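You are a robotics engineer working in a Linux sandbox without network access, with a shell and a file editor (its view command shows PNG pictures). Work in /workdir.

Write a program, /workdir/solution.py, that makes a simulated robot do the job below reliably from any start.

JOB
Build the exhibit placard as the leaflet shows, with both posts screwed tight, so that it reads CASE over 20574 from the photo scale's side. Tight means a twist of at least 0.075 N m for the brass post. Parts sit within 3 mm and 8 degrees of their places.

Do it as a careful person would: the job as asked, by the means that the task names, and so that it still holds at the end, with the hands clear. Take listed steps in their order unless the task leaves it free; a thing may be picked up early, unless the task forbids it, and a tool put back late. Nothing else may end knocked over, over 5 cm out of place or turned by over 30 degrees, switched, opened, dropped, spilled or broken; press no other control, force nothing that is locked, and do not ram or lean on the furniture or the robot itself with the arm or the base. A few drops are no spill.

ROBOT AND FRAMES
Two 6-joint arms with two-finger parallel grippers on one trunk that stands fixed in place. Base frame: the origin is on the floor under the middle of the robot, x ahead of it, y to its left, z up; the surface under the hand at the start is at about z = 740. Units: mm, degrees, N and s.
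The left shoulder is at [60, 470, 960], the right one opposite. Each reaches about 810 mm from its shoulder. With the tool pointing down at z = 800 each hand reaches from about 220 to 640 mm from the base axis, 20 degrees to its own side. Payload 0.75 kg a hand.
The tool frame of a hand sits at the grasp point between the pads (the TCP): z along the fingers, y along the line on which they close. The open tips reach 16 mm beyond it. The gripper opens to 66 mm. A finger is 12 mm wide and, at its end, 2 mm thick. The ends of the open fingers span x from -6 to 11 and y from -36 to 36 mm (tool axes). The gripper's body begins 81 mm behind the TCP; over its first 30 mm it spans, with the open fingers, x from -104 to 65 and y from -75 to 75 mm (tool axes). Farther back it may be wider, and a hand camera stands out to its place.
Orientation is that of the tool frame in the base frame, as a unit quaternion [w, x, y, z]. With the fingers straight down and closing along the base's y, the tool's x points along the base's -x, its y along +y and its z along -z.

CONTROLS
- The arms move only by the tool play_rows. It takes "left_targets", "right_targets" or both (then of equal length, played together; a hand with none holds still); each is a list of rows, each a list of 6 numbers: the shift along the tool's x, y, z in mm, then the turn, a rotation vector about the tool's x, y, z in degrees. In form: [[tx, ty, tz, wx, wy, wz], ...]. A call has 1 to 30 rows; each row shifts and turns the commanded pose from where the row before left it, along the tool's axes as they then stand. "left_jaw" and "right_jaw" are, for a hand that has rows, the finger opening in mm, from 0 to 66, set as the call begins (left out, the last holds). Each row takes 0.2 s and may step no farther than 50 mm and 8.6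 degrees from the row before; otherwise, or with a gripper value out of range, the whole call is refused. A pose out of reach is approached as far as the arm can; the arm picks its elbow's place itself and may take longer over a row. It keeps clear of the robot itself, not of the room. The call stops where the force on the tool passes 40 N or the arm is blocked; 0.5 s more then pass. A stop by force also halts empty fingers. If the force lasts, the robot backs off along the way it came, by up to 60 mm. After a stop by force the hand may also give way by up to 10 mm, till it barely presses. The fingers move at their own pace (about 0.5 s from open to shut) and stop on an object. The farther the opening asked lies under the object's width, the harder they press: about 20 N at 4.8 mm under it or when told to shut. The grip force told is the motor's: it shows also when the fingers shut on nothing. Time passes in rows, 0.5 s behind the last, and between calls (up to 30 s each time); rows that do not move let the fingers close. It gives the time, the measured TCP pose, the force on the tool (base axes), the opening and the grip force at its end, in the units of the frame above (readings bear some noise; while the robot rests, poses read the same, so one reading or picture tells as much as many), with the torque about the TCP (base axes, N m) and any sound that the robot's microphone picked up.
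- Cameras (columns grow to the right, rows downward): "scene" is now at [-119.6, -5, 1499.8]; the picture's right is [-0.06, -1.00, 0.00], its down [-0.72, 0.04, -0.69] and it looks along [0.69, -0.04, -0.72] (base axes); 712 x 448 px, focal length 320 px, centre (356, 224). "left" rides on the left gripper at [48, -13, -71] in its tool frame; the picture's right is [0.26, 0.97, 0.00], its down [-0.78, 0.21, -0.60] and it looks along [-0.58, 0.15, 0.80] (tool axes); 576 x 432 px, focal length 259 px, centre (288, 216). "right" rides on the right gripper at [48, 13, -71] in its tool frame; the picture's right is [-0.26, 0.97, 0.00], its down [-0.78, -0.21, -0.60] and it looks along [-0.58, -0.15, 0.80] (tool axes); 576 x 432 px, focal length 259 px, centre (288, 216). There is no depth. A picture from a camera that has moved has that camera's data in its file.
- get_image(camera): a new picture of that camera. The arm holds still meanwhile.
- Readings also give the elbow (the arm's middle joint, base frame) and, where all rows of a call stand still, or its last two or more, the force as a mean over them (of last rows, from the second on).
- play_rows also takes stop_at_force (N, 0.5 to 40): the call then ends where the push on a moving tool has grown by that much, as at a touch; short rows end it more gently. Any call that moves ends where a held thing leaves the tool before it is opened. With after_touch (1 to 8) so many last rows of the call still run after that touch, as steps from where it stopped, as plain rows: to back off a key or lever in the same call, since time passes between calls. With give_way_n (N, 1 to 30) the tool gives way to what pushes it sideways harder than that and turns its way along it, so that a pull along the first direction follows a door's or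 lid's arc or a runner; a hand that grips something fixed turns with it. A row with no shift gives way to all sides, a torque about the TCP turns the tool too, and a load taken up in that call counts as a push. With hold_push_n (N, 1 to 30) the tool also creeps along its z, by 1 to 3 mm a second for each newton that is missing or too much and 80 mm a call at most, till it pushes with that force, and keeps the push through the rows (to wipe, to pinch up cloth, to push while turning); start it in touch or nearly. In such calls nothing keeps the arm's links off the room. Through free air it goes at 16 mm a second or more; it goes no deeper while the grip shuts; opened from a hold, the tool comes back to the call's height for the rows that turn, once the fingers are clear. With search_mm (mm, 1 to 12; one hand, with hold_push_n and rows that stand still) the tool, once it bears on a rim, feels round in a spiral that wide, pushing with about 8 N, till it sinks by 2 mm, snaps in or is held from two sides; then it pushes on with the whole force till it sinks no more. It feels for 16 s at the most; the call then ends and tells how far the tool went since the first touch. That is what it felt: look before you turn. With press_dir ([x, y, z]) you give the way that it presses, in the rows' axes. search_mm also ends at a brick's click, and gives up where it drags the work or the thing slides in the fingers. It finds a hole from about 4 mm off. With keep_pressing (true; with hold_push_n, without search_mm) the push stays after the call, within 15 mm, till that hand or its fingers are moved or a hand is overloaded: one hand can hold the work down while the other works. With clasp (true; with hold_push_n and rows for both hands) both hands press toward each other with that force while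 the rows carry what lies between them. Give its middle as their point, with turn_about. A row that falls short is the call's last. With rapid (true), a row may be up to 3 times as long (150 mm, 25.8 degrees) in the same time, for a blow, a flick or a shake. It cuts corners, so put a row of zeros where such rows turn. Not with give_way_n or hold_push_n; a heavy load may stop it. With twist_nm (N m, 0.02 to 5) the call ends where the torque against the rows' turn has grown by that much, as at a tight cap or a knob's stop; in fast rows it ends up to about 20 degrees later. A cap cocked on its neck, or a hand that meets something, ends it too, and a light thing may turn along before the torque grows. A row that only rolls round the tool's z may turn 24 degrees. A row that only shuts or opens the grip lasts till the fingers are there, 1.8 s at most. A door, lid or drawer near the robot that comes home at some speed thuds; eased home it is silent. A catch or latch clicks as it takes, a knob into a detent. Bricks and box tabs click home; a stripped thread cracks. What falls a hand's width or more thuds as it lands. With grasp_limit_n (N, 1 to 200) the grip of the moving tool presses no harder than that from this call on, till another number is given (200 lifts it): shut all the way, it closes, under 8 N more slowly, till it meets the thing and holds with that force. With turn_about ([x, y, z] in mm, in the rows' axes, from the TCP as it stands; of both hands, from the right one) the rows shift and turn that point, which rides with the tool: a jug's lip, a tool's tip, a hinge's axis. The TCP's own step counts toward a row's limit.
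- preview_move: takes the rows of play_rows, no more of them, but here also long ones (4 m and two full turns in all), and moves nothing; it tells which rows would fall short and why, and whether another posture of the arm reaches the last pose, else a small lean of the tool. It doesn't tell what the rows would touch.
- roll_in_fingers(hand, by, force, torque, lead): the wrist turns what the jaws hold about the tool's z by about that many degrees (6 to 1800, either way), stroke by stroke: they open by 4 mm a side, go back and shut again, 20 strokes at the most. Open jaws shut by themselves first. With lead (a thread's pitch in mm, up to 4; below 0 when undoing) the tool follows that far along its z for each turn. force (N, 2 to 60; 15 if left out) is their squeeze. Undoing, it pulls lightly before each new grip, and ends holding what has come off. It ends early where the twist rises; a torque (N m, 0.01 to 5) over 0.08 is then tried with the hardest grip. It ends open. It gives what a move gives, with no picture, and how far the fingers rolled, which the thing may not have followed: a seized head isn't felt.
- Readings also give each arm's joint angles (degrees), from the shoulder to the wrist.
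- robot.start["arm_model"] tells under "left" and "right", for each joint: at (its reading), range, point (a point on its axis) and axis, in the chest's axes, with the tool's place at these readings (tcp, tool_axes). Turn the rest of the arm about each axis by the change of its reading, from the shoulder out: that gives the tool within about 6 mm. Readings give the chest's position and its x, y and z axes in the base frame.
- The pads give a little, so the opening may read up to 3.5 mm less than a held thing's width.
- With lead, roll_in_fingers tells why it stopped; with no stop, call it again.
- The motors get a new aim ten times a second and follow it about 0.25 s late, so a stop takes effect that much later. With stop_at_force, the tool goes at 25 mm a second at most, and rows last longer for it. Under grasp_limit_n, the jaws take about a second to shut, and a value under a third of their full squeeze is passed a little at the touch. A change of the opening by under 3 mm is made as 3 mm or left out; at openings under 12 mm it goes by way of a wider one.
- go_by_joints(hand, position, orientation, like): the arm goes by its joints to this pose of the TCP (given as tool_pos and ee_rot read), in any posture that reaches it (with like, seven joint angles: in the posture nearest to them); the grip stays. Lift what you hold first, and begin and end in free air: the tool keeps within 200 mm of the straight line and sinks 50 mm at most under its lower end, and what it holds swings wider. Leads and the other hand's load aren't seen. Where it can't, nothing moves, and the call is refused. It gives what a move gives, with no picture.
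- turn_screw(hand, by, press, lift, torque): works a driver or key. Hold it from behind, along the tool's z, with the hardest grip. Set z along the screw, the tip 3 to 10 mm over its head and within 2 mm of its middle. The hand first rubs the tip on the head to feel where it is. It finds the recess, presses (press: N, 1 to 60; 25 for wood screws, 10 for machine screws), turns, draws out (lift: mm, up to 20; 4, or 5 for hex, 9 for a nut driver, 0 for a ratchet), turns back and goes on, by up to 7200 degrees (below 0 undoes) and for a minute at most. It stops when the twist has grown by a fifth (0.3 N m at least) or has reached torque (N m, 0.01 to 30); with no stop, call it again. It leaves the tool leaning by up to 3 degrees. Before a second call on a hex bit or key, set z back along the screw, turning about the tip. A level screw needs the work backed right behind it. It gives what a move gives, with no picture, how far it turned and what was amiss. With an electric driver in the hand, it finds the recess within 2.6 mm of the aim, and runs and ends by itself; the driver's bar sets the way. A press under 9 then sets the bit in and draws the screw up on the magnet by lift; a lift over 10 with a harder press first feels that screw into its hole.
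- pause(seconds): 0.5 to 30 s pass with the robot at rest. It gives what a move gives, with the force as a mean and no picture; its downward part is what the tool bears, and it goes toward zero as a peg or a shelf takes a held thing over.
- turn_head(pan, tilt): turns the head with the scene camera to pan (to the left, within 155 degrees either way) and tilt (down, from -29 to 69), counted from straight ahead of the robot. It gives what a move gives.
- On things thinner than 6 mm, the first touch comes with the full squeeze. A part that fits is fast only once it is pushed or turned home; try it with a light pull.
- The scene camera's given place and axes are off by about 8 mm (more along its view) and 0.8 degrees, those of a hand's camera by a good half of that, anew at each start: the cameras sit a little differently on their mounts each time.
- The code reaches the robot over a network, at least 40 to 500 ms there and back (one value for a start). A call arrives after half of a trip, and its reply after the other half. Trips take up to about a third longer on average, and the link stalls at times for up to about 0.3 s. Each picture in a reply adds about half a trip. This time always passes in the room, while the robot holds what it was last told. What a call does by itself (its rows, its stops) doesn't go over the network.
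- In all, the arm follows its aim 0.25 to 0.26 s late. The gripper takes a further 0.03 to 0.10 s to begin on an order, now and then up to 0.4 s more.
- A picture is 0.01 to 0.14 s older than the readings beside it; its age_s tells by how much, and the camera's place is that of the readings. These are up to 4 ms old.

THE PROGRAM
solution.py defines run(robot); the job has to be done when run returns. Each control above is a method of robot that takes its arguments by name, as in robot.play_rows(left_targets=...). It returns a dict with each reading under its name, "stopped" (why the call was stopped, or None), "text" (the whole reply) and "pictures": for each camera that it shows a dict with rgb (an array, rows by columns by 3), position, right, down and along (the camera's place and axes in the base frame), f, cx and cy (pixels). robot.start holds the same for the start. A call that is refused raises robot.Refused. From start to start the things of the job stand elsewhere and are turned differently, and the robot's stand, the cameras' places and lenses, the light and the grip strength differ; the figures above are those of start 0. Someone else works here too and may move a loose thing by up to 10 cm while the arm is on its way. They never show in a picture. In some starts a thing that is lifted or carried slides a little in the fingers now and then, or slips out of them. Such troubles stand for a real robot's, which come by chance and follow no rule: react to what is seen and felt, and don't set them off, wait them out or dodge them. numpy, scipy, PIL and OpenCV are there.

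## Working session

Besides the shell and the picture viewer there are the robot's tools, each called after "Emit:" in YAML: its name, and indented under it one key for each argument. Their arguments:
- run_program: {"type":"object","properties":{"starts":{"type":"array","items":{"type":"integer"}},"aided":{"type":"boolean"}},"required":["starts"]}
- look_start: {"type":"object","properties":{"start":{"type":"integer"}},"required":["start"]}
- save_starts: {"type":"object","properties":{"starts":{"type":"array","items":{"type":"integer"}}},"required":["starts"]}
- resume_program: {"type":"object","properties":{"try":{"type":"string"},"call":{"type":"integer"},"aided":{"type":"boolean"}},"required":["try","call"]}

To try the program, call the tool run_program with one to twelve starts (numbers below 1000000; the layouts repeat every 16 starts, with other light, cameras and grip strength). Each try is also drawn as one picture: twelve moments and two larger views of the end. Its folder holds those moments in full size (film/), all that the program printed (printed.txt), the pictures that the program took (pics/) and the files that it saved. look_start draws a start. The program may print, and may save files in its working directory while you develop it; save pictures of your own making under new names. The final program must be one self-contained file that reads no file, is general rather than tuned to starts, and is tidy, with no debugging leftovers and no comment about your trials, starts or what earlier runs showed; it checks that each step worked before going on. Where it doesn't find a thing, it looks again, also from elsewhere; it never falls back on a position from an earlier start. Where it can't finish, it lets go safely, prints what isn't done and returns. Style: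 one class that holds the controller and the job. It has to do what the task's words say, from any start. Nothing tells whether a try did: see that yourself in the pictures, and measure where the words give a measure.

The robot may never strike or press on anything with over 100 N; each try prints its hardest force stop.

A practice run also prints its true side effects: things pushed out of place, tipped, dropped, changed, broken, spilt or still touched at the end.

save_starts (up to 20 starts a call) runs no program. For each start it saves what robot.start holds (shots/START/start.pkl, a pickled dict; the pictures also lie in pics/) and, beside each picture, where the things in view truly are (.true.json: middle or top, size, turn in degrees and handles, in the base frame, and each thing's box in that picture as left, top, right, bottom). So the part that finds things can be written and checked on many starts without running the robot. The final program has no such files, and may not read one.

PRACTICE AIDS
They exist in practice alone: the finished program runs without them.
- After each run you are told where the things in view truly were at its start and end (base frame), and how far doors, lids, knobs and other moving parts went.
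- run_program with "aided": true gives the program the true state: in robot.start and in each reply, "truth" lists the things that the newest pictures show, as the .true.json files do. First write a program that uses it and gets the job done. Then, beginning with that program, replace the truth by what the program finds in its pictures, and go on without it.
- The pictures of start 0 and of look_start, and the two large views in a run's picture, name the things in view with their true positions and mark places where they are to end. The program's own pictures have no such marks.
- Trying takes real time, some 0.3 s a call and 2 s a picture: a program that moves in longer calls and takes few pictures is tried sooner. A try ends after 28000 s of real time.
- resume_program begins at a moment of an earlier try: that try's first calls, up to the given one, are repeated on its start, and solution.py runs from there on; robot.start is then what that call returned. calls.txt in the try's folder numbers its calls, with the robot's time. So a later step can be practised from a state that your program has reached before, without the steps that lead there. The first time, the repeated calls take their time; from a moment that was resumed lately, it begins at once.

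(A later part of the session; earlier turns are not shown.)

Emit:
run_program:
  starts: [208,209,210,211,228,229,232,233,234,237,238,239]
  aided: false

```text
start 208: the program ran to its end; ended at 1921 s after 904 calls; force stops 0; side effects: none; picture: runs/037_start208/film.png
truly, at the start (base frame, mm): placard base middle [445.0, -22.0, 754.0], turned -96.0 degrees; number tile middle [310.0, 300.0, 765.0], turned 176.0 degrees; number tile middle [594.0, 287.0, 765.0], turned -42.0 degrees; number tile middle [314.0, 466.0, 765.0], turned 105.0 degrees; number tile middle [318.0, 374.0, 765.0], turned -73.0 degrees; number tile middle [330.0, 169.0, 765.0], turned -6.0 degrees; letter tile middle [443.0, 495.0, 765.0], turned 0.0 degrees; letter tile middle [634.0, 401.0, 765.0], turned 60.0 degrees; letter tile middle [659.0, 241.0, 765.0], turned 106.0 degrees; letter tile middle [632.0, 195.0, 765.0], turned -178.0 degrees; letter rail middle [303.0, -11.0, 749.0], turned -103.0 degrees; title bar middle [580.0, -52.0, 758.0], turned -94.0 degrees; photo scale middle [366.0, -392.0, 748.0], turned 109.0 degrees; brass post middle [495.0, -272.0, 812.0], turned -105.0 degrees; brass post middle [479.0, -330.0, 812.0], turned -105.0 degrees; tile block middle [450.0, 315.0, 748.0], turned -90.0 degrees
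truly, at the end (base frame, mm): placard base middle [445.0, -22.0, 754.0], turned -96.0 degrees; number tile middle [476.0, 72.0, 777.0], turned -96.0 degrees; number tile middle [470.0, 24.0, 777.0], turned -96.0 degrees; number tile middle [465.0, -25.0, 777.0], turned -96.0 degrees; number tile middle [461.0, -71.0, 777.0], turned -96.0 degrees; number tile middle [455.0, -119.0, 777.0], turned -96.0 degrees; letter tile middle [474.0, 48.0, 837.0], turned -96.0 degrees; letter tile middle [468.0, 1.0, 837.0], turned -96.0 degrees; letter tile middle [463.0, -46.0, 837.0], turned -97.0 degrees; letter tile middle [458.0, -94.0, 837.0], turned -96.0 degrees; letter rail middle [465.0, -23.0, 815.0], turned -96.0 degrees; title bar middle [466.0, -23.0, 884.0], turned -96.0 degrees; photo scale middle [417.0, -19.0, 772.0], turned 84.0 degrees; brass post middle [480.0, 113.0, 822.0], turned -150.0 degrees; brass post middle [450.0, -161.0, 822.0], turned -131.0 degrees; powder jar middle [365.0, -555.0, 763.0], turned -90.0 degrees
The placard is built.

start 209: the program ran to its end; ended at 1749 s after 884 calls; force stops 0; side effects: none; picture: runs/037_start209/film.png
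truly, at the start (base frame, mm): placard base middle [474.0, 52.0, 754.0], turned -87.0 degrees; number tile middle [308.0, 534.0, 765.0], turned -62.0 degrees; number tile middle [304.0, 402.0, 765.0], turned -69.0 degrees; number tile middle [604.0, 355.0, 765.0], turned 58.0 degrees; number tile middle [307.0, 465.0, 765.0], turned -175.0 degrees; number tile middle [632.0, 12.0, 765.0], turned -100.0 degrees; letter tile middle [613.0, 213.0, 765.0], turned 16.0 degrees; letter tile middle [310.0, 305.0, 765.0], turned 106.0 degrees; letter tile middle [617.0, 273.0, 765.0], turned 8.0 degrees; letter tile middle [290.0, 261.0, 765.0], turned -5.0 degrees; letter rail middle [322.0, 23.0, 749.0], turned -95.0 degrees; title bar middle [565.0, 70.0, 758.0], turned -90.0 degrees; photo scale middle [424.0, -232.0, 748.0], turned -81.0 degrees; brass post middle [634.0, -183.0, 812.0], turned -92.0 degrees; brass post middle [632.0, -243.0, 812.0], turned -92.0 degrees; tile block middle [450.0, 365.0, 748.0], turned -90.0 degrees
truly, at the end (base frame, mm): placard base middle [474.0, 52.0, 754.0], turned -87.0 degrees; number tile middle [489.0, 148.0, 777.0], turned -87.0 degrees; number tile middle [491.0, 101.0, 777.0], turned -87.0 degrees; number tile middle [493.0, 53.0, 777.0], turned -87.0 degrees; number tile middle [496.0, 5.0, 777.0], turned -86.0 degrees; number tile middle [499.0, -44.0, 777.0], turned -87.0 degrees; letter tile middle [491.0, 124.0, 837.0], turned -87.0 degrees; letter tile middle [493.0, 76.0, 837.0], turned -87.0 degrees; letter tile middle [496.0, 28.0, 837.0], turned -87.0 degrees; letter tile middle [499.0, -20.0, 837.0], turned -87.0 degrees; letter rail middle [494.0, 52.0, 815.0], turned -87.0 degrees; title bar middle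 [494.0, 53.0, 884.0], turned -87.0 degrees; photo scale middle [445.0, 50.0, 772.0], turned -87.0 degrees; brass post middle [486.0, 191.0, 822.0], turned -42.0 degrees; brass post middle [501.0, -85.0, 822.0], turned -86.0 degrees; powder jar middle [365.0, -505.0, 763.0], turned -90.0 degrees
Setback: the title is not where it was.
The placard is built.

start 210: the program ran to its end; ended at 1761 s after 812 calls; force stops 0; side effects: none; picture: runs/037_start210/film.png
truly, at the start (base frame, mm): placard base middle [445.0, 65.0, 754.0], turned -91.0 degrees; number tile middle [594.0, 108.0, 765.0], turned -163.0 degrees; number tile middle [601.0, 478.0, 765.0], turned -16.0 degrees; number tile middle [276.0, 171.0, 765.0], turned 44.0 degrees; number tile middle [495.0, 511.0, 765.0], turned -161.0 degrees; number tile middle [606.0, 24.0, 765.0], turned -68.0 degrees; letter tile middle [638.0, 213.0, 765.0], turned -166.0 degrees; letter tile middle [289.0, 380.0, 765.0], turned 108.0 degrees; letter tile middle [293.0, 253.0, 765.0], turned 137.0 degrees; letter tile middle [573.0, 283.0, 765.0], turned 133.0 degrees; letter rail middle [350.0, 91.0, 749.0], turned -88.0 degrees; title bar middle [574.0, -262.0, 758.0], turned -96.0 degrees; photo scale middle [329.0, -257.0, 748.0], turned -59.0 degrees; brass post middle [484.0, -211.0, 812.0], turned -76.0 degrees; brass post middle [498.0, -269.0, 812.0], turned -76.0 degrees; tile block middle [450.0, 365.0, 748.0], turned -90.0 degrees
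truly, at the end (base frame, mm): placard base middle [445.0, 65.0, 754.0], turned -91.0 degrees; number tile middle [467.0, 162.0, 777.0], turned -91.0 degrees; number tile middle [466.0, 113.0, 777.0], turned -91.0 degrees; number tile middle [465.0, 65.0, 777.0], turned -91.0 degrees; number tile middle [464.0, 17.0, 777.0], turned -92.0 degrees; number tile middle [463.0, -32.0, 777.0], turned -91.0 degrees; letter tile middle [465.0, 137.0, 837.0], turned -91.0 degrees; letter tile middle [466.0, 89.0, 837.0], turned -91.0 degrees; letter tile middle [464.0, 42.0, 837.0], turned -91.0 degrees; letter tile middle [463.0, -6.0, 837.0], turned -91.0 degrees; letter rail middle [464.0, 65.0, 815.0], turned -91.0 degrees; title bar middle [465.0, 64.0, 884.0], turned 89.0 degrees; photo scale middle [416.0, 67.0, 772.0], turned -91.0 degrees; brass post middle [468.0, 203.0, 822.0], turned -90.0 degrees; brass post middle [462.0, -73.0, 822.0], turned -117.0 degrees; powder jar middle [365.0, -505.0, 763.0], turned -90.0 degrees
The placard is built.

start 211: the program ran to its end; ended at 2100 s after 936 calls; force stops 0; side effects: none; picture: runs/037_start211/film.png
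truly, at the start (base frame, mm): placard base middle [439.0, -28.0, 754.0], turned -89.0 degrees; number tile middle [305.0, 178.0, 765.0], turned -119.0 degrees; number tile middle [397.0, 407.0, 765.0], turned -119.0 degrees; number tile middle [636.0, -131.0, 765.0], turned -71.0 degrees; number tile middle [671.0, 202.0, 765.0], turned 141.0 degrees; number tile middle [633.0, 85.0, 765.0], turned 160.0 degrees; letter tile middle [534.0, -103.0, 765.0], turned 107.0 degrees; letter tile middle [318.0, 333.0, 765.0], turned -24.0 degrees; letter tile middle [589.0, 288.0, 765.0], turned 141.0 degrees; letter tile middle [579.0, 211.0, 765.0], turned 158.0 degrees; letter rail middle [310.0, -50.0, 749.0], turned -104.0 degrees; title bar middle [581.0, -40.0, 758.0], turned 89.0 degrees; photo scale middle [462.0, -386.0, 748.0], turned 109.0 degrees; brass post middle [602.0, -285.0, 812.0], turned -64.0 degrees; brass post middle [628.0, -339.0, 812.0], turned -64.0 degrees; post block middle [617.0, -313.0, 758.0], turned -64.0 degrees
truly, at the end (base frame, mm): placard base middle [435.0, -29.0, 754.0], turned -91.0 degrees; number tile middle [456.0, 67.0, 777.0], turned -91.0 degrees; number tile middle [456.0, 19.0, 777.0], turned -91.0 degrees; number tile middle [456.0, -28.0, 777.0], turned -91.0 degrees; number tile middle [455.0, -77.0, 777.0], turned -91.0 degrees; number tile middle [453.0, -125.0, 777.0], turned -90.0 degrees; letter tile middle [457.0, 43.0, 837.0], turned -91.0 degrees; letter tile middle [457.0, -4.0, 837.0], turned -91.0 degrees; letter tile middle [456.0, -52.0, 837.0], turned -91.0 degrees; letter tile middle [455.0, -99.0, 837.0], turned -91.0 degrees; letter rail middle [456.0, -28.0, 815.0], turned -91.0 degrees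; title bar middle [455.0, -28.0, 884.0], turned 89.0 degrees; photo scale middle [406.0, -29.0, 772.0], turned 89.0 degrees; brass post middle [457.0, 109.0, 822.0], turned 5.0 degrees; brass post middle [453.0, -167.0, 822.0], turned -72.0 degrees; powder jar middle [365.0, -605.0, 763.0], turned -90.0 degrees
The placard is built.

start 228: the program ran to its end; ended at 2202 s after 1120 calls; force stops 0; side effects: none; picture: runs/037_start228/film.png
truly, at the start (base frame, mm): placard base middle [527.0, 56.0, 754.0], turned -92.0 degrees; number tile middle [566.0, 374.0, 765.0], turned -155.0 degrees; number tile middle [387.0, 80.0, 765.0], turned 60.0 degrees; number tile middle [419.0, 145.0, 765.0], turned -34.0 degrees; number tile middle [429.0, 195.0, 765.0], turned -47.0 degrees; number tile middle [560.0, 281.0, 765.0], turned -160.0 degrees; letter tile middle [320.0, 317.0, 765.0], turned -134.0 degrees; letter tile middle [499.0, 531.0, 765.0], turned 13.0 degrees; letter tile middle [306.0, 376.0, 765.0], turned -66.0 degrees; letter tile middle [705.0, 329.0, 765.0], turned -62.0 degrees; letter rail middle [337.0, 47.0, 749.0], turned -89.0 degrees; title bar middle [631.0, 130.0, 758.0], turned -90.0 degrees; photo scale middle [317.0, -236.0, 748.0], turned -73.0 degrees; brass post middle [468.0, -231.0, 812.0], turned -84.0 degrees; brass post middle [474.0, -290.0, 812.0], turned -84.0 degrees; tile block middle [450.0, 365.0, 748.0], turned -90.0 degrees
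truly, at the end (base frame, mm): placard base middle [525.0, 55.0, 754.0], turned -93.0 degrees; number tile middle [551.0, 149.0, 777.0], turned -93.0 degrees; number tile middle [548.0, 101.0, 777.0], turned -93.0 degrees; number tile middle [545.0, 53.0, 777.0], turned -93.0 degrees; number tile middle [542.0, 6.0, 777.0], turned -94.0 degrees; number tile middle [540.0, -41.0, 777.0], turned -93.0 degrees; letter tile middle [550.0, 126.0, 837.0], turned -93.0 degrees; letter tile middle [547.0, 78.0, 837.0], turned -93.0 degrees; letter tile middle [545.0, 30.0, 837.0], turned -93.0 degrees; letter tile middle [542.0, -17.0, 837.0], turned -94.0 degrees; letter rail middle [545.0, 54.0, 815.0], turned -93.0 degrees; title bar middle [545.0, 53.0, 884.0], turned 87.0 degrees; photo scale middle [496.0, 56.0, 772.0], turned -93.0 degrees; brass post middle [553.0, 192.0, 822.0], turned -122.0 degrees; brass post middle [537.0, -84.0, 822.0], turned -160.0 degrees; powder jar middle [365.0, -505.0, 763.0], turned -90.0 degrees
Setback: the rail has slipped out.
The placard is built.

start 229: the program ran to its end; ended at 1646 s after 816 calls; force stops 0; side effects: none; picture: runs/037_start229/film.png
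truly, at the start (base frame, mm): placard base middle [454.0, 48.0, 754.0], turned -90.0 degrees; number tile middle [339.0, 449.0, 765.0], turned 61.0 degrees; number tile middle [490.0, 530.0, 765.0], turned 154.0 degrees; number tile middle [284.0, 183.0, 765.0], turned 143.0 degrees; number tile middle [644.0, 331.0, 765.0], turned 100.0 degrees; number tile middle [589.0, 293.0, 765.0], turned -53.0 degrees; letter tile middle [735.0, 340.0, 765.0], turned 66.0 degrees; letter tile middle [330.0, 334.0, 765.0], turned 60.0 degrees; letter tile middle [409.0, 522.0, 765.0], turned 164.0 degrees; letter tile middle [374.0, 163.0, 765.0], turned -89.0 degrees; letter rail middle [340.0, 70.0, 749.0], turned -90.0 degrees; title bar middle [569.0, 62.0, 758.0], turned -100.0 degrees; photo scale middle [314.0, -245.0, 748.0], turned -96.0 degrees; brass post middle [587.0, -166.0, 812.0], turned -74.0 degrees; brass post middle [604.0, -224.0, 812.0], turned -74.0 degrees; tile block middle [450.0, 365.0, 748.0], turned -90.0 degrees
truly, at the end (base frame, mm): placard base middle [453.0, 48.0, 754.0], turned -90.0 degrees; number tile middle [473.0, 144.0, 777.0], turned -90.0 degrees; number tile middle [474.0, 95.0, 777.0], turned -90.0 degrees; number tile middle [473.0, 48.0, 777.0], turned -91.0 degrees; number tile middle [473.0, -1.0, 777.0], turned -90.0 degrees; number tile middle [473.0, -49.0, 777.0], turned -90.0 degrees; letter tile middle [474.0, 119.0, 837.0], turned -91.0 degrees; letter tile middle [473.0, 71.0, 837.0], turned -90.0 degrees; letter tile middle [473.0, 22.0, 837.0], turned -90.0 degrees; letter tile middle [473.0, -26.0, 837.0], turned -90.0 degrees; letter rail middle [473.0, 47.0, 815.0], turned -90.0 degrees; title bar middle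 [473.0, 47.0, 884.0], turned -90.0 degrees; photo scale middle [424.0, 47.0, 772.0], turned -91.0 degrees; brass post middle [474.0, 186.0, 822.0], turned 13.0 degrees; brass post middle [472.0, -90.0, 822.0], turned -74.0 degrees; powder jar middle [365.0, -505.0, 763.0], turned -90.0 degrees
The placard is built.

start 232: the program ran to its end; ended at 1579 s after 787 calls; force stops 0; side effects: none; picture: runs/037_start232/film.png
truly, at the start (base frame, mm): placard base middle [418.0, 63.0, 754.0], turned -81.0 degrees; number tile middle [318.0, 456.0, 765.0], turned 128.0 degrees; number tile middle [563.0, 141.0, 765.0], turned -23.0 degrees; number tile middle [591.0, 332.0, 765.0], turned -155.0 degrees; number tile middle [291.0, 268.0, 765.0], turned -101.0 degrees; number tile middle [320.0, 330.0, 765.0], turned -92.0 degrees; letter tile middle [671.0, 406.0, 765.0], turned 177.0 degrees; letter tile middle [580.0, 387.0, 765.0], turned -139.0 degrees; letter tile middle [497.0, 501.0, 765.0], turned 24.0 degrees; letter tile middle [613.0, 216.0, 765.0], turned -177.0 degrees; letter rail middle [290.0, -44.0, 749.0], turned -92.0 degrees; title bar middle [613.0, -69.0, 758.0], turned -88.0 degrees; photo scale middle [401.0, -314.0, 748.0], turned -84.0 degrees; brass post middle [502.0, -220.0, 812.0], turned -100.0 degrees; brass post middle [492.0, -280.0, 812.0], turned -100.0 degrees; post block middle [499.0, -252.0, 758.0], turned -100.0 degrees
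truly, at the end (base frame, mm): placard base middle [416.0, 64.0, 754.0], turned -80.0 degrees; number tile middle [419.0, 162.0, 777.0], turned -80.0 degrees; number tile middle [428.0, 114.0, 777.0], turned -80.0 degrees; number tile middle [436.0, 67.0, 777.0], turned -80.0 degrees; number tile middle [443.0, 20.0, 777.0], turned -81.0 degrees; number tile middle [452.0, -28.0, 777.0], turned -81.0 degrees; letter tile middle [424.0, 138.0, 837.0], turned -81.0 degrees; letter tile middle [431.0, 91.0, 837.0], turned -80.0 degrees; letter tile middle [440.0, 43.0, 837.0], turned -80.0 degrees; letter tile middle [448.0, -4.0, 837.0], turned -80.0 degrees; letter rail middle [435.0, 67.0, 815.0], turned -80.0 degrees; title bar middle [436.0, 68.0, 884.0], turned -80.0 degrees; photo scale middle [387.0, 59.0, 772.0], turned -81.0 degrees; brass post middle [412.0, 204.0, 822.0], turned -153.0 degrees; brass post middle [459.0, -68.0, 822.0], turned -124.0 degrees; powder jar middle [365.0, -505.0, 763.0], turned -90.0 degrees
The placard is built.

start 233: the program ran to its end; ended at 1731 s after 869 calls; force stops 0; side effects: none; picture: runs/037_start233/film.png
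truly, at the start (base frame, mm): placard base middle [459.0, -38.0, 754.0], turned -89.0 degrees; number tile middle [587.0, 369.0, 765.0], turned -116.0 degrees; number tile middle [388.0, 207.0, 772.0], turned -90.0 degrees; number tile middle [638.0, 302.0, 765.0], turned -43.0 degrees; number tile middle [331.0, 163.0, 765.0], turned -158.0 degrees; number tile middle [567.0, 179.0, 765.0], turned -15.0 degrees; letter tile middle [443.0, 441.0, 765.0], turned -96.0 degrees; letter tile middle [318.0, 334.0, 765.0], turned -158.0 degrees; letter tile middle [300.0, 94.0, 765.0], turned 156.0 degrees; letter tile middle [315.0, 245.0, 765.0], turned 159.0 degrees; letter rail middle [307.0, -120.0, 749.0], turned -79.0 degrees; title bar middle [615.0, -53.0, 758.0], turned 88.0 degrees; photo scale middle [398.0, -326.0, 748.0], turned -83.0 degrees; brass post middle [569.0, -314.0, 812.0], turned -57.0 degrees; brass post middle [601.0, -364.0, 812.0], turned -57.0 degrees; tile block middle [450.0, 265.0, 748.0], turned -90.0 degrees
truly, at the end (base frame, mm): placard base middle [459.0, -38.0, 754.0], turned -89.0 degrees; number tile middle [478.0, 59.0, 777.0], turned -89.0 degrees; number tile middle [478.0, 10.0, 777.0], turned -89.0 degrees; number tile middle [480.0, -38.0, 777.0], turned -89.0 degrees; number tile middle [481.0, -85.0, 777.0], turned -89.0 degrees; number tile middle [480.0, -134.0, 777.0], turned -89.0 degrees; letter tile middle [479.0, 33.0, 837.0], turned -89.0 degrees; letter tile middle [480.0, -15.0, 837.0], turned -89.0 degrees; letter tile middle [481.0, -63.0, 837.0], turned -89.0 degrees; letter tile middle [482.0, -109.0, 837.0], turned -89.0 degrees; letter rail middle [480.0, -38.0, 815.0], turned 91.0 degrees;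 title bar middle [479.0, -37.0, 884.0], turned -89.0 degrees; photo scale middle [430.0, -39.0, 772.0], turned -89.0 degrees; brass post middle [476.0, 100.0, 822.0], turned 25.0 degrees; brass post middle [482.0, -176.0, 822.0], turned -40.0 degrees; powder jar middle [365.0, -605.0, 763.0], turned -90.0 degrees
The placard is built.

start 234: the program ran to its end; ended at 1818 s after 951 calls; force stops 0; side effects: none; picture: runs/037_start234/film.png
truly, at the start (base frame, mm): placard base middle [496.0, 85.0, 754.0], turned -89.0 degrees; number tile middle [354.0, 235.0, 765.0], turned -158.0 degrees; number tile middle [638.0, 422.0, 765.0], turned 15.0 degrees; number tile middle [306.0, 417.0, 765.0], turned -33.0 degrees; number tile middle [577.0, 322.0, 765.0], turned -38.0 degrees; number tile middle [578.0, 441.0, 765.0], turned 105.0 degrees; letter tile middle [294.0, 243.0, 765.0], turned 153.0 degrees; letter tile middle [633.0, 327.0, 765.0], turned -98.0 degrees; letter tile middle [629.0, 234.0, 765.0], turned -21.0 degrees; letter tile middle [608.0, 78.0, 765.0], turned 81.0 degrees; letter rail middle [374.0, -3.0, 749.0], turned -92.0 degrees; title bar middle [637.0, -137.0, 758.0], turned -86.0 degrees; photo scale middle [400.0, -271.0, 748.0], turned -135.0 degrees; brass post middle [530.0, -145.0, 812.0], turned -86.0 degrees; brass post middle [535.0, -204.0, 812.0], turned -86.0 degrees; post block middle [534.0, -176.0, 758.0], turned -86.0 degrees
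truly, at the end (base frame, mm): placard base middle [496.0, 85.0, 754.0], turned -89.0 degrees; number tile middle [513.0, 182.0, 777.0], turned -88.0 degrees; number tile middle [515.0, 133.0, 777.0], turned -89.0 degrees; number tile middle [516.0, 86.0, 777.0], turned -90.0 degrees; number tile middle [518.0, 37.0, 777.0], turned -89.0 degrees; number tile middle [518.0, -10.0, 777.0], turned -88.0 degrees; letter tile middle [515.0, 157.0, 837.0], turned -89.0 degrees; letter tile middle [517.0, 109.0, 837.0], turned -89.0 degrees; letter tile middle [518.0, 61.0, 837.0], turned -88.0 degrees; letter tile middle [519.0, 13.0, 837.0], turned -88.0 degrees; letter rail middle [517.0, 85.0, 815.0], turned -89.0 degrees; title bar middle [517.0, 85.0, 884.0], turned -88.0 degrees; photo scale middle [468.0, 83.0, 772.0], turned 92.0 degrees; brass post middle [513.0, 223.0, 822.0], turned -104.0 degrees; brass post middle [520.0, -53.0, 822.0], turned -71.0 degrees; powder jar middle [365.0, -505.0, 763.0], turned -90.0 degrees
The placard is built.

start 237: the program ran to its end; ended at 1649 s after 832 calls; force stops 0; side effects: none; picture: runs/037_start237/film.png
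truly, at the start (base frame, mm): placard base middle [432.0, -36.0, 754.0], turned -87.0 degrees; number tile middle [493.0, 415.0, 765.0], turned -131.0 degrees; number tile middle [279.0, -41.0, 765.0], turned -93.0 degrees; number tile middle [587.0, 154.0, 765.0], turned -148.0 degrees; number tile middle [657.0, 250.0, 765.0], turned 18.0 degrees; number tile middle [331.0, 354.0, 765.0], turned -5.0 degrees; letter tile middle [639.0, 368.0, 765.0], turned 82.0 degrees; letter tile middle [286.0, 196.0, 765.0], turned 114.0 degrees; letter tile middle [285.0, 272.0, 765.0], turned -59.0 degrees; letter tile middle [645.0, 178.0, 765.0], turned -118.0 degrees; letter rail middle [340.0, -30.0, 749.0], turned -90.0 degrees; title bar middle [585.0, -59.0, 758.0], turned -94.0 degrees; photo scale middle [328.0, -306.0, 748.0], turned -126.0 degrees; brass post middle [557.0, -271.0, 812.0], turned -98.0 degrees; brass post middle [549.0, -330.0, 812.0], turned -98.0 degrees; tile block middle [450.0, 265.0, 748.0], turned -90.0 degrees
truly, at the end (base frame, mm): placard base middle [431.0, -36.0, 754.0], turned -87.0 degrees; number tile middle [445.0, 61.0, 777.0], turned -87.0 degrees; number tile middle [448.0, 14.0, 777.0], turned -87.0 degrees; number tile middle [451.0, -34.0, 777.0], turned -86.0 degrees; number tile middle [453.0, -83.0, 777.0], turned -87.0 degrees; number tile middle [457.0, -129.0, 777.0], turned -87.0 degrees; letter tile middle [448.0, 38.0, 837.0], turned -86.0 degrees; letter tile middle [451.0, -10.0, 837.0], turned -87.0 degrees; letter tile middle [454.0, -57.0, 837.0], turned -86.0 degrees; letter tile middle [457.0, -105.0, 837.0], turned -86.0 degrees; letter rail middle [452.0, -34.0, 815.0], turned -87.0 degrees;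 title bar middle [451.0, -33.0, 884.0], turned -87.0 degrees; photo scale middle [402.0, -38.0, 772.0], turned -87.0 degrees; brass post middle [443.0, 103.0, 822.0], turned -148.0 degrees; brass post middle [459.0, -172.0, 822.0], turned -102.0 degrees; powder jar middle [365.0, -605.0, 763.0], turned -90.0 degrees
The placard is built.

start 238: the program ran to its end; ended at 1869 s after 951 calls; force stops 0; side effects: none; picture: runs/037_start238/film.png
truly, at the start (base frame, mm): placard base middle [429.0, -71.0, 754.0], turned -91.0 degrees; number tile middle [592.0, 212.0, 765.0], turned -111.0 degrees; number tile middle [476.0, 355.0, 765.0], turned -27.0 degrees; number tile middle [605.0, 57.0, 765.0], turned -10.0 degrees; number tile middle [235.0, 223.0, 765.0], turned -163.0 degrees; number tile middle [611.0, -94.0, 765.0], turned 104.0 degrees; letter tile middle [244.0, 264.0, 765.0], turned 0.0 degrees; letter tile middle [573.0, 263.0, 765.0], turned -179.0 degrees; letter tile middle [395.0, 344.0, 765.0], turned -99.0 degrees; letter tile middle [510.0, 185.0, 765.0], turned -16.0 degrees; letter rail middle [261.0, -108.0, 749.0], turned -76.0 degrees; title bar middle [521.0, -77.0, 758.0], turned -88.0 degrees; photo scale middle [339.0, -406.0, 748.0], turned 89.0 degrees; brass post middle [477.0, -328.0, 812.0], turned -87.0 degrees; brass post middle [480.0, -388.0, 812.0], turned -87.0 degrees; tile block middle [400.0, 215.0, 748.0], turned -90.0 degrees
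truly, at the end (base frame, mm): placard base middle [429.0, -71.0, 754.0], turned -92.0 degrees; number tile middle [452.0, 24.0, 777.0], turned -92.0 degrees; number tile middle [451.0, -23.0, 777.0], turned -91.0 degrees; number tile middle [450.0, -71.0, 777.0], turned -91.0 degrees; number tile middle [447.0, -120.0, 777.0], turned -92.0 degrees; number tile middle [447.0, -167.0, 777.0], turned -91.0 degrees; letter tile middle [452.0, 2.0, 837.0], turned -92.0 degrees; letter tile middle [450.0, -46.0, 837.0], turned -92.0 degrees; letter tile middle [449.0, -94.0, 837.0], turned -92.0 degrees; letter tile middle [448.0, -142.0, 837.0], turned -91.0 degrees; letter rail middle [450.0, -70.0, 815.0], turned -92.0 degrees; title bar middle [450.0, -70.0, 884.0], turned -92.0 degrees; photo scale middle [401.0, -71.0, 772.0], turned 89.0 degrees; brass post middle [453.0, 67.0, 822.0], turned 146.0 degrees; brass post middle [446.0, -209.0, 822.0], turned -73.0 degrees; swab carton middle [345.0, 590.0, 750.0], turned -6.0 degrees
Setback: the number is caught on something.
The placard is built.

start 239: the program ran to its end; ended at 2384 s after 1074 calls; force stops 0; side effects: none; picture: runs/037_start239/film.png
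truly, at the start (base frame, mm): placard base middle [459.0, -105.0, 754.0], turned -95.0 degrees; number tile middle [529.0, 93.0, 765.0], turned 23.0 degrees; number tile middle [330.0, 250.0, 765.0], turned -163.0 degrees; number tile middle [473.0, 359.0, 765.0], turned -118.0 degrees; number tile middle [294.0, 157.0, 765.0], turned -121.0 degrees; number tile middle [512.0, 157.0, 772.0], turned -90.0 degrees; letter tile middle [376.0, 418.0, 765.0], turned 74.0 degrees; letter tile middle [263.0, 230.0, 765.0], turned 88.0 degrees; letter tile middle [683.0, 209.0, 765.0], turned -167.0 degrees; letter tile middle [571.0, 337.0, 765.0], turned -7.0 degrees; letter rail middle [339.0, -91.0, 749.0], turned -84.0 degrees; title bar middle [582.0, -96.0, 758.0], turned 91.0 degrees; photo scale middle [377.0, -442.0, 748.0], turned -3.0 degrees; brass post middle [527.0, -317.0, 812.0], turned -102.0 degrees; brass post middle [515.0, -376.0, 812.0], turned -102.0 degrees; tile block middle [450.0, 215.0, 748.0], turned -90.0 degrees
truly, at the end (base frame, mm): placard base middle [461.0, -107.0, 754.0], turned -96.0 degrees; number tile middle [492.0, -13.0, 777.0], turned -96.0 degrees; number tile middle [486.0, -62.0, 777.0], turned -96.0 degrees; number tile middle [482.0, -109.0, 777.0], turned -96.0 degrees; number tile middle [476.0, -158.0, 777.0], turned -97.0 degrees; number tile middle [472.0, -205.0, 777.0], turned -96.0 degrees; letter tile middle [490.0, -36.0, 837.0], turned -96.0 degrees; letter tile middle [485.0, -84.0, 837.0], turned -96.0 degrees; letter tile middle [479.0, -133.0, 837.0], turned -96.0 degrees; letter tile middle [475.0, -179.0, 837.0], turned -96.0 degrees; letter rail middle [481.0, -108.0, 815.0], turned -96.0 degrees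; title bar middle [481.0, -108.0, 884.0], turned 84.0 degrees; photo scale middle [434.0, -103.0, 775.0], turned 83.0 degrees; brass post middle [496.0, 28.0, 822.0], turned -158.0 degrees; brass post middle [467.0, -246.0, 822.0], turned -7.0 degrees; swab carton middle [395.0, 590.0, 750.0], turned -6.0 degrees
Not done: a scale isn't seen in its place.
```

```bash
cd /workdir && md5sum solution.py dev/plain_037.py && cat src/j_steps.py
```

```text
ca910f4b0a8e4ace49220a6f624bd141  solution.py
ca910f4b0a8e4ace49220a6f624bd141  dev/plain_037.py

    # ------------------------------------------------------------ the steps

    @staticmethod
    def seat(parent, T, depth, hover=0):
        """A place on a part. What goes there is brought to the height `hover`, and enters by `depth`."""
        return Record(parent=parent, T=T, depth=depth, hover=max(hover, depth + HOVER), watchers=[])

    def bring(self, arm, seat):
        """Carries the held part to its seat. A bar hides that from the hand, so it halts short for a look."""
        self.park(self.other(arm))
        arm.synced = False
        if arm.held.kind in BARS:
            self.travel(arm, self.over(arm, seat, seat.hover + 8, (0, -60)))
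            self.check_hold(arm, seat)
        self.travel(arm, self.over(arm, seat, seat.hover))
        self.check_hold(arm, seat)
        if arm.held.kind in TILES:
            self.settle(arm, self.over(arm, seat, seat.hover), arm.held.link.value[:3, 3], within=2.5, tries=2)
            self.line(arm, self.over(arm, seat, seat.depth + HOVER), step=6)

    def insert(self, arm, seat):
        """Puts the held part into its seat, trying afresh whenever it lands on the rim."""
        part, aim = arm.held, np.zeros(2)
        home = {"post": 1, "scale": 2, "rail": 3.5, "title": 3.5}.get(part.kind, SLOT / 2)
        self.bring(arm, seat)
        for attempt in range(11):
            if attempt % 4 == (0 if part.kind in ("post", "title") else 2):
                self.line(arm, self.over(arm, seat, seat.depth + 10))
                self.watch(arm, seat)
            scatter = self.rng.normal(size=2) * min(attempt // 3, 3) * .4
            if self.peck(arm, seat, aim + scatter) < home + attempt / 10:
                return
            aim = np.clip(aim - .5 * (self.offset(part, seat)[:2] - scatter), -2, 2)
        self.line(arm, self.over(arm, seat, seat.hover), step=6)
        raise Setback("the %s doesn't go into its place" % part.kind)

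    def draw_forward(self, arm, seat):
        """Slides the scale's front edge up to the frame, so that its back edge has room to drop in."""
        for pull in (2.5, 4, 5.5):
            if self.offset(arm.held, seat)[1] > -.5:
                self.line(arm, self.over(arm, seat, -3, (0, -pull)), step=2, free=False)
                self.check_hold(arm, seat)

    def tuck(self, scale, seat):
        """Wipes a scale that rests on the frame's back bar forward with the fingertips, till it drops in."""
        entry, around = self.entry(scale, seat), self.obstacles([], [scale])
        hold = min(self.holds(scale, entry, around, around), key=lambda hold: hold.give)
        arm, tool = hold.arm, pose((entry.T @ hold.spin @ hold.grip)[:3, :3]) @ shift(-4, 0, -17.5)

        def tips_at(y, z):
            return self.where(self.base) @ seat.T @ shift(0, y, z) @ tool

        self.park(self.other(arm))
        self.travel(arm, tips_at(-20, 70), OPEN)
        self.relocate(self.picture(arm), self.base)
        self.line(arm, tips_at(2, 26), jaw=0)
        self.settle(arm, tips_at(2, 24), within=1.2)
        for y, z in ((2, 13), (-7, 11), (-20, 70)):
            self.line(arm, tips_at(y, z), step=3, free=False)
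        self.attach(scale, self.base, seat.T, [1.5, 1.5, 1.5, 6, 1, .6])

    def sits(self, part, seat):
        """Whether a part, as last measured, is home in its seat."""
        T = self.where(seat.parent) @ seat.T
        gaps = [abs(untwist(inv(T @ spin) @ self.where(part))) for spin in part.shape.spins]
        gap = min(gaps, key=lambda gap: gap[5])
        height = self.offset(part, seat)[2] + gap[4] * RAD * part.shape.solid[1][0, 0] * .9
        return norm(gap[:2]) < 5 and height < (3 if part.kind in ("post", "scale") else 4.5) and gap[3:].max() < 8

    def confirm(self, part, seat, arm=None):
        """Checks that a part is in its seat: with the hand that just let it go, and if need be with more looks."""
        part.placed = bool(arm and self.track(self.picture(arm), part, .5)) and self.sits(part, seat)
        for side in (-130, -50):
            if part.placed:
                return
            view = self.look(self.middle(part), [part, self.base], part.shape.nearness, (30, 65),
                             [heading(self.where(self.base)) + side], 35)
            if view:
                self.relocate(view, self.base)
                self.loosen(part.link, [3, 3, 3, 5, 2, 2])
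                part.found = self.track(view, part, .5) is not False
            part.placed = part.found and self.sits(part, seat)
        if not part.placed:
            part.turned, part.astray = 0, part.kind in TILES
            self.stand_at(part, self.where(part), [2, 2, 2, 3, 3, 3])
            raise Setback("the %s isn't in its place" % part.kind)

    def put(self, part, seat):
        """Fetches a part and leaves it in its seat."""
        entry, part.placed = self.entry(part, seat), False
        arm = self.fetch(part, entry)
        if part.kind in TILES:
            place = part.place
            self.read_row(part.kind)
            if part.place != place or part.flip:
                self.stow(arm)
                raise Setback("the tile was misread")
        self.insert(arm, entry)
        if part.kind == "scale":
            self.draw_forward(arm, entry)
        self.let_go(arm, seat.parent)
        if part.kind == "scale":
            self.attach(part, seat.parent, seat.T, [1.5, 1.5, 1.5, 6, 1, .6])
        self.confirm(part, seat, arm)

    def plan_stroke(self, post, seat):
        """The arm, and its tool poses from the seat, for the longest stroke round a post with the least lean.

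        An arm that is nearly straight sways, so the elbow stays bent if it can.
        """
        angles, around = np.arange(0, 720, 8), self.obstacles([], [post])
        for bend, lean in itertools.product((37, 0), (0, 4, 7, 10, 13, 16)):
            options = []
            for arm, sign in itertools.product(self.arms.values(), (1, -1)):
                tools = shift(z=82) @ turn(Z, -angles) @ turn(Y, sign * lean) @ DOWN
                q = self.joints_for(arm, self.where(seat.parent) @ seat.T @ tools)
                good = (joint_room(q) > 0) & (q[:, 2] > bend) & (self.room(arm, q, 30, around, 10.) > 4)
                good[1:] &= abs(np.diff(q[:, 5])) < 90
                stretches = np.split(np.arange(len(angles)), np.flatnonzero(~good))
                options += [(arm, tools[stretch[1:]]) for stretch in stretches]
            arm, tools = max(options, key=lambda option: len(option[1]))
            if len(tools) > 9:
                return arm, tools
        raise Setback("the post's top is out of reach")

    def wind(self, arm, seat, tools, width, **options):
        """One stroke round a post of that width, or with open jaws. Gives the angle and the twist (None at a stop)."""
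        self.sync(arm)
        for lower in (0, 2, 4, 4):
            self.loosen(seat.parent.link, [.4, .4, 0, 0, 0, .15])
            self.relocate(self.picture(arm), seat.parent, .55)
            poses, zero = self.where(seat.parent) @ seat.T @ shift(z=-lower) @ tools, arm.zero.value
            self.line(arm, poses[0], step=8)
            if self.settle(arm, poses[0], np.zeros(3), within=.9, tries=3) > 2.5:
                self.settle(arm, poses[0], np.zeros(3), within=2, tries=3)
            self.relax(arm)
            self.set_jaw(arm, 0 if width else 30, 4)
            if not width or abs(arm.gap - width) < 2.5:
                break
            self.set_jaw(arm, 30, 3)
        else:
            raise Setback("the fingers missed the post")
        # The stroke aims a little down, so that it never draws the post out of its thread.
        path = inverse(forward(arm.q + zero) @ inv(poses[0]) @ shift(z=-2) @ poses[1:]) - zero
        done = self.follow(arm, path, rest=0, free=False, **options)
        torque = self.reading[arm.hand + "_ft_torque"][2] if done else None
        reached = norm(untwist(inv(poses) @ self.where(arm))[:, 3:]).argmin()
        self.set_jaw(arm, 30, 3)
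        self.follow(arm, self.joints_for(arm, poses[reached::-1]), free=False)
        return reached * norm(untwist(inv(poses[0]) @ poses[1])[3:]), torque

    def screw(self, post, seat):
        """Runs an entered post down by its shaft, then tightens it by its collar, where the grip gives more twist."""
        arm, shaft = self.plan_stroke(post, seat)
        collar = turn(Z, np.arange(20, -21, -4)) @ shift(z=-39.5) @ shaft[len(shaft) // 2] @ shift(-3.5, 0, -12)
        self.park(self.other(arm))
        self.travel(arm, self.within_reach(arm, self.where(seat.parent) @ seat.T @ shift(z=72) @ shaft[0]), 40)
        self.relocate(self.picture(arm), seat.parent, .55)
        self.line(arm, self.where(seat.parent) @ seat.T @ shaft[0])
        for more in (0, 360, 720):
            torque = 0
            while post.turned < more + (1350 if torque is None else 2100):
                turned, torque = self.wind(arm, seat, shaft, 11, twist_nm=.05)
                post.turned += max(turned, 50)
            # A stroke with open jaws tells how much of the twist that is read is the wrist's own friction.
            friction, twists = self.wind(arm, seat, collar, 0)[1] or 0, []
            while len(twists) < 3 or len(twists) < 6 and sorted(twists)[-2] < TIGHT:
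                twists.append((self.wind(arm, seat, collar, 15.3)[1] or 0) - friction)
            post.twist = max(post.twist, sorted(twists)[-2], .001)
            if post.twist >= TIGHT:
                break
        self.line(arm, self.within_reach(arm, shift(z=100) @ self.where(arm)))
        self.attach(post, seat.parent, seat.T @ shift(z=-THREAD), [.2, .2, 1, .3, .3, .1])

    def entry(self, part, seat):
        """Where a part is let go. The hand must lean away from the title, so the scale goes in by its front edge."""
        tilted = shift(0, -10, 0) @ turn(X, SCALE_ROLL) @ shift(0, 12, 0) if part.kind == "scale" else np.eye(4)
        return self.seat(seat.parent, seat.T @ tilted, seat.depth, OVER_TILES * (part.kind in TILES))

    def foreseen(self, task, before=(), but=None):
        """A task's obstacles as they will be once some others are done, and were another part not there."""
        built = [moved(self.where(other.seat.parent) @ other.seat.T, other.part.shape.solid) for other in before]
        return joined([self.obstacles([], [task.part, but] + [other.part for other in before])] + built)

    def bring_forward(self, task, tasks):
        """Moves a loose part to a handier place if it is out of reach, or will be when the placard has grown."""
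        part, before = task.part, [other for other in tasks if other.step <= task.step and other is not task]
        later, seat = self.foreseen(task, before), self.entry(part, task.seat)
        cost = min(hold.take for hold in self.holds(part, seat, later, later))
        try:
            hold = self.plan(part, seat, later=later) if before and cost > 4.5 else None
        except Setback:
            hold = None
        stuck = part.kind in BARS and min(cost, hold.take if hold else cost) > HOPELESS
        by_end = self.plan_drag(part) if stuck else None
        if by_end:
            self.drag(part, by_end)
        elif hold and hold.take < cost - 1:
            self.pick(part, hold)
            self.set_down(hold.arm, hold.station)

    def ease(self, task, before=(), but=None):
        """The least cost of taking a task's part and of giving it to its seat."""
        around = self.foreseen(task, before, but)
        holds = self.holds(task.part, self.entry(task.part, task.seat), around, around)
        return np.min([(hold.take, hold.give) for hold in holds], axis=0, initial=NO_GRIP).sum()

    def choose(self, due):
        """The task to do first, in the order in which the parts are least in one another's way."""
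        cost = functools.cache(lambda i, before: self.ease(due[i], [due[k] for k in before]))

        def total(order):
            return 4 * due[order[0]].part.failures + sum(cost(i, frozenset(order[:n])) for n, i in enumerate(order))

        return due[min(itertools.permutations(range(len(due))), key=total)[0]]

    def move_aside(self, task, spots):
        """Sets a task's part down as far from some spots as there is room for. False if that can't be done."""
        for berth in (150., 100., 60.):
            try:
                hold = self.plan(task.part, self.entry(task.part, task.seat), later=ROOM,
                                 avoid=(pose(place=spots), np.full(spots.shape, berth)))
            except Setback:
                continue
            self.pick(task.part, hold)
            self.set_down(hold.arm, hold.station)
            return True
        return False

    def make_room(self, task, tasks):
        """Moves aside the loose parts that lie on a task's seat or keep the hands from it, or else its own part."""
        seat = self.where(task.seat.parent) @ task.seat.T
        frames, halves = moved(shift(z=np.array([0., 30]))[:, None] @ seat, task.part.shape.solid)
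        spots, cost = np.array([self.middle(task.part), seat[:3, 3]]), self.ease(task)
        for other in tasks:
            if other is task or other.part.parent or other.part.shape is SHAPES["post"]:
                continue
            blocks = clearance(frames, halves, moved(self.where(other.part), other.part.shape.solid)).min() < 1
            near = cost > AWKWARD and norm(spots - self.middle(other.part)).min() < 260
            if blocks or near and self.ease(task, but=other.part) < cost - 3:
                if self.move_aside(other, spots):
                    cost = self.ease(task)
                elif blocks:
                    raise Setback("the %s is in the way" % other.part.kind)
        if cost >= NO_GRIP and task.part.astray and not task.part.parent:
            self.rake(task.part)

    # ------------------------------------------------------------ the job

    def on_base(self, part):
        return apply(inv(self.where(self.base)), self.where(part)[:3, 3])

    def tasks(self):
        """The leaflet's steps, with each part's seat."""
        rail_foot, title_foot = PLATE + SHOULDER - 2 * THREAD, PLATE + POST - 2 * THREAD - SOCKET
        rail, title, scale = (self.every(kind)[0] for kind in BARS)

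        def rightness(post):
            x, y, z = self.on_base(post)
            return x if norm([abs(x) - HOLE, y - ROW, z - PLATE]) < 15 else x / 1000

        posts = sorted(self.every("post"), key=rightness)
        numbers, letters = (self.read_row(kind) for kind in TILES)
        steps = [[(post, side * HOLE, ROW, PLATE - THREAD, THREAD) for post, side in zip(posts, (-1, 1))],
                 [(tile, PITCH * (tile.place - 2), ROW, PLATE - SLOT, SLOT) for tile in numbers],
                 [(rail, 0, ROW, rail_foot, POST - SHOULDER)],
                 [(tile, PITCH * (tile.place - 1.5), ROW, rail_foot + 18 - SLOT, SLOT) for tile in letters],
                 [(title, 0, ROW, title_foot, SOCKET)], [(scale, 0, FRAME, PLATE, 4)]]
        tasks = [Record(step=step, part=part, seat=self.seat(self.base, shift(x, y, z), depth))
                 for step, rows in enumerate(steps) for part, x, y, z, depth in rows]
        for task in tasks:
            if task.part.kind == "letter" and rail.placed:
                facing = turn(Z, 180 * (rail.link.value[0, 0] < 0))
                task.seat.parent, task.seat.T = rail, facing @ shift(0, -ROW, -rail_foot) @ task.seat.T
        return tasks

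    def open_tasks(self):
        return [task for task in self.tasks()
                if not task.part.placed or task.part.kind == "post" and not task.part.twist]

    def do(self, part, seat):
        """Does what is still to be done for one part."""
        part.failures += 1
        if not hasattr(part.parent, "hand") and self.sits(part, seat):
            self.attach(part, seat.parent, inv(self.where(seat.parent)) @ self.where(part), np.ones(6))
            self.confirm(part, seat)
        elif part.kind == "scale" and not part.parent and norm(self.on_base(part) - seat.T[:3, 3]) < 8:
            self.tuck(part, seat)
            self.confirm(part, seat)
        else:
            self.put(part, seat)
        if part.kind == "post":
            self.screw(part, seat)

    def work(self):
        """Does the open tasks, step by step."""
        cleared = None
        while self.open_tasks():
            tasks = self.open_tasks()
            due = [task for task in tasks if task.step == tasks[0].step]
            # After a setback a part gets one more try from the hand; then it is set down and taken afresh.
            begun = [task for task in due if hasattr(task.part.parent, "hand") and task.part.failures % 2]
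            if begun:
                self.do(begun[0].part, begun[0].seat)
                continue
            for arm in self.arms.values():
                self.stow(arm)
            covered = {"rail": "number", "title": "letter"}.get(due[0].part.kind)
            if covered and not due[0].part.failures:
                self.check_row(covered)
            if due[0].step != cleared:
                cleared = due[0].step
                for task in tasks:
                    if task.part.kind != "post" and not task.part.parent:
                        self.bring_forward(task, tasks)
            task = self.choose(due)
            self.make_room(task, tasks)
            self.do(task.part, task.seat)

    def review(self, kinds):
        """Looks at the placard from the front. Gives the tasks, for those kinds of part, that don't seem done."""
        parts = [part for part in self.parts if part.kind in kinds]
        verdicts = {id(part): set() for part in parts}
        for x in (-80, 80):
            near = [part for part in parts if self.on_base(part)[0] * x > -800]
            middle = apply(self.where(self.base), [x, 0, np.mean([self.on_base(part)[2] for part in near]) + 25])
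            view = self.look(middle, near, (170, 230), (25, 45), [heading(self.where(self.base)) - 90], 25)
            for part in near if view and self.relocate(view, self.base) else ():
                self.loosen(part.link, [1, 1, 1, 2, 1, .3])
                verdicts[id(part)].add(self.track(view, part, .5))
        return [task for task in self.tasks() if task.part.kind in kinds and (
            verdicts[id(task.part)] - {None} == {False} or not self.sits(task.part, task.seat)
            or task.part.kind in TILES and task.part.flip)]

    def check_row(self, kind):
        """Reads a row of tiles before it is covered. A tile that is wrong there is to be done again."""
        wrong = [task for task in self.review([kind]) if task.part.failures < 4]
        for task in wrong:
            task.part.placed = False
            self.stand_at(task.part, self.where(task.part), [1, 1, 1, 2, 2, 2])
        if wrong:
            raise Setback("the row of %ss doesn't read right" % kind)

    def recover(self):
        """After a setback, notes what has slipped out and draws the hands back."""
        self.upset, self.unseen = True, boxes()
        for arm in self.arms.values():
            part = arm.held
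            if part and arm.gap < 6:
                self.attach(part, None, self.where(part), np.zeros(6))
                arm.held, part.found = None, False
            if arm.held:
                self.line(arm, self.within_reach(arm, shift(z=100) @ self.where(arm)))
                self.check_hold(arm, swing=35)
            elif self.room(arm, arm.q[None], arm.gap)[0] < 20:
                self.set_jaw(arm, min(max(arm.gap + RELEASE, 30), OPEN))
                self.line(arm, self.within_reach(arm, self.where(arm) @ shift(z=-55)))

    def finish(self):
        """Sets down whatever is still held, and draws both hands clear."""
        for arm in self.arms.values():
            try:
                self.stow(arm)
                self.park(arm)
            except self.troubles as trouble:
                print("The %s hand isn't clear: %s." % (arm.hand, trouble))

    def build(self):
        amiss = []
        for attempt in range(16):
            try:
                if attempt:
                    self.recover()
                if not self.base.measured:
                    self.calibrate()
                self.survey()
                self.work()
                amiss = ["a %s isn't seen in its place" % task.part.kind for task in self.review(TILES + BARS)]
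                break
            except self.troubles as trouble:
                print("Setback: %s." % trouble)
        amiss += ["the %s isn't fitted" % task.part.kind for task in self.open_tasks()]
        amiss += ["a post may not be tight" for post in self.every("post") if post.placed and post.twist < TIGHT]
        self.finish()
        print("Not done: %s." % "; ".join(amiss) if amiss else "The placard is built.")


def run(robot):
    PlacardBuilder(robot).build()
```

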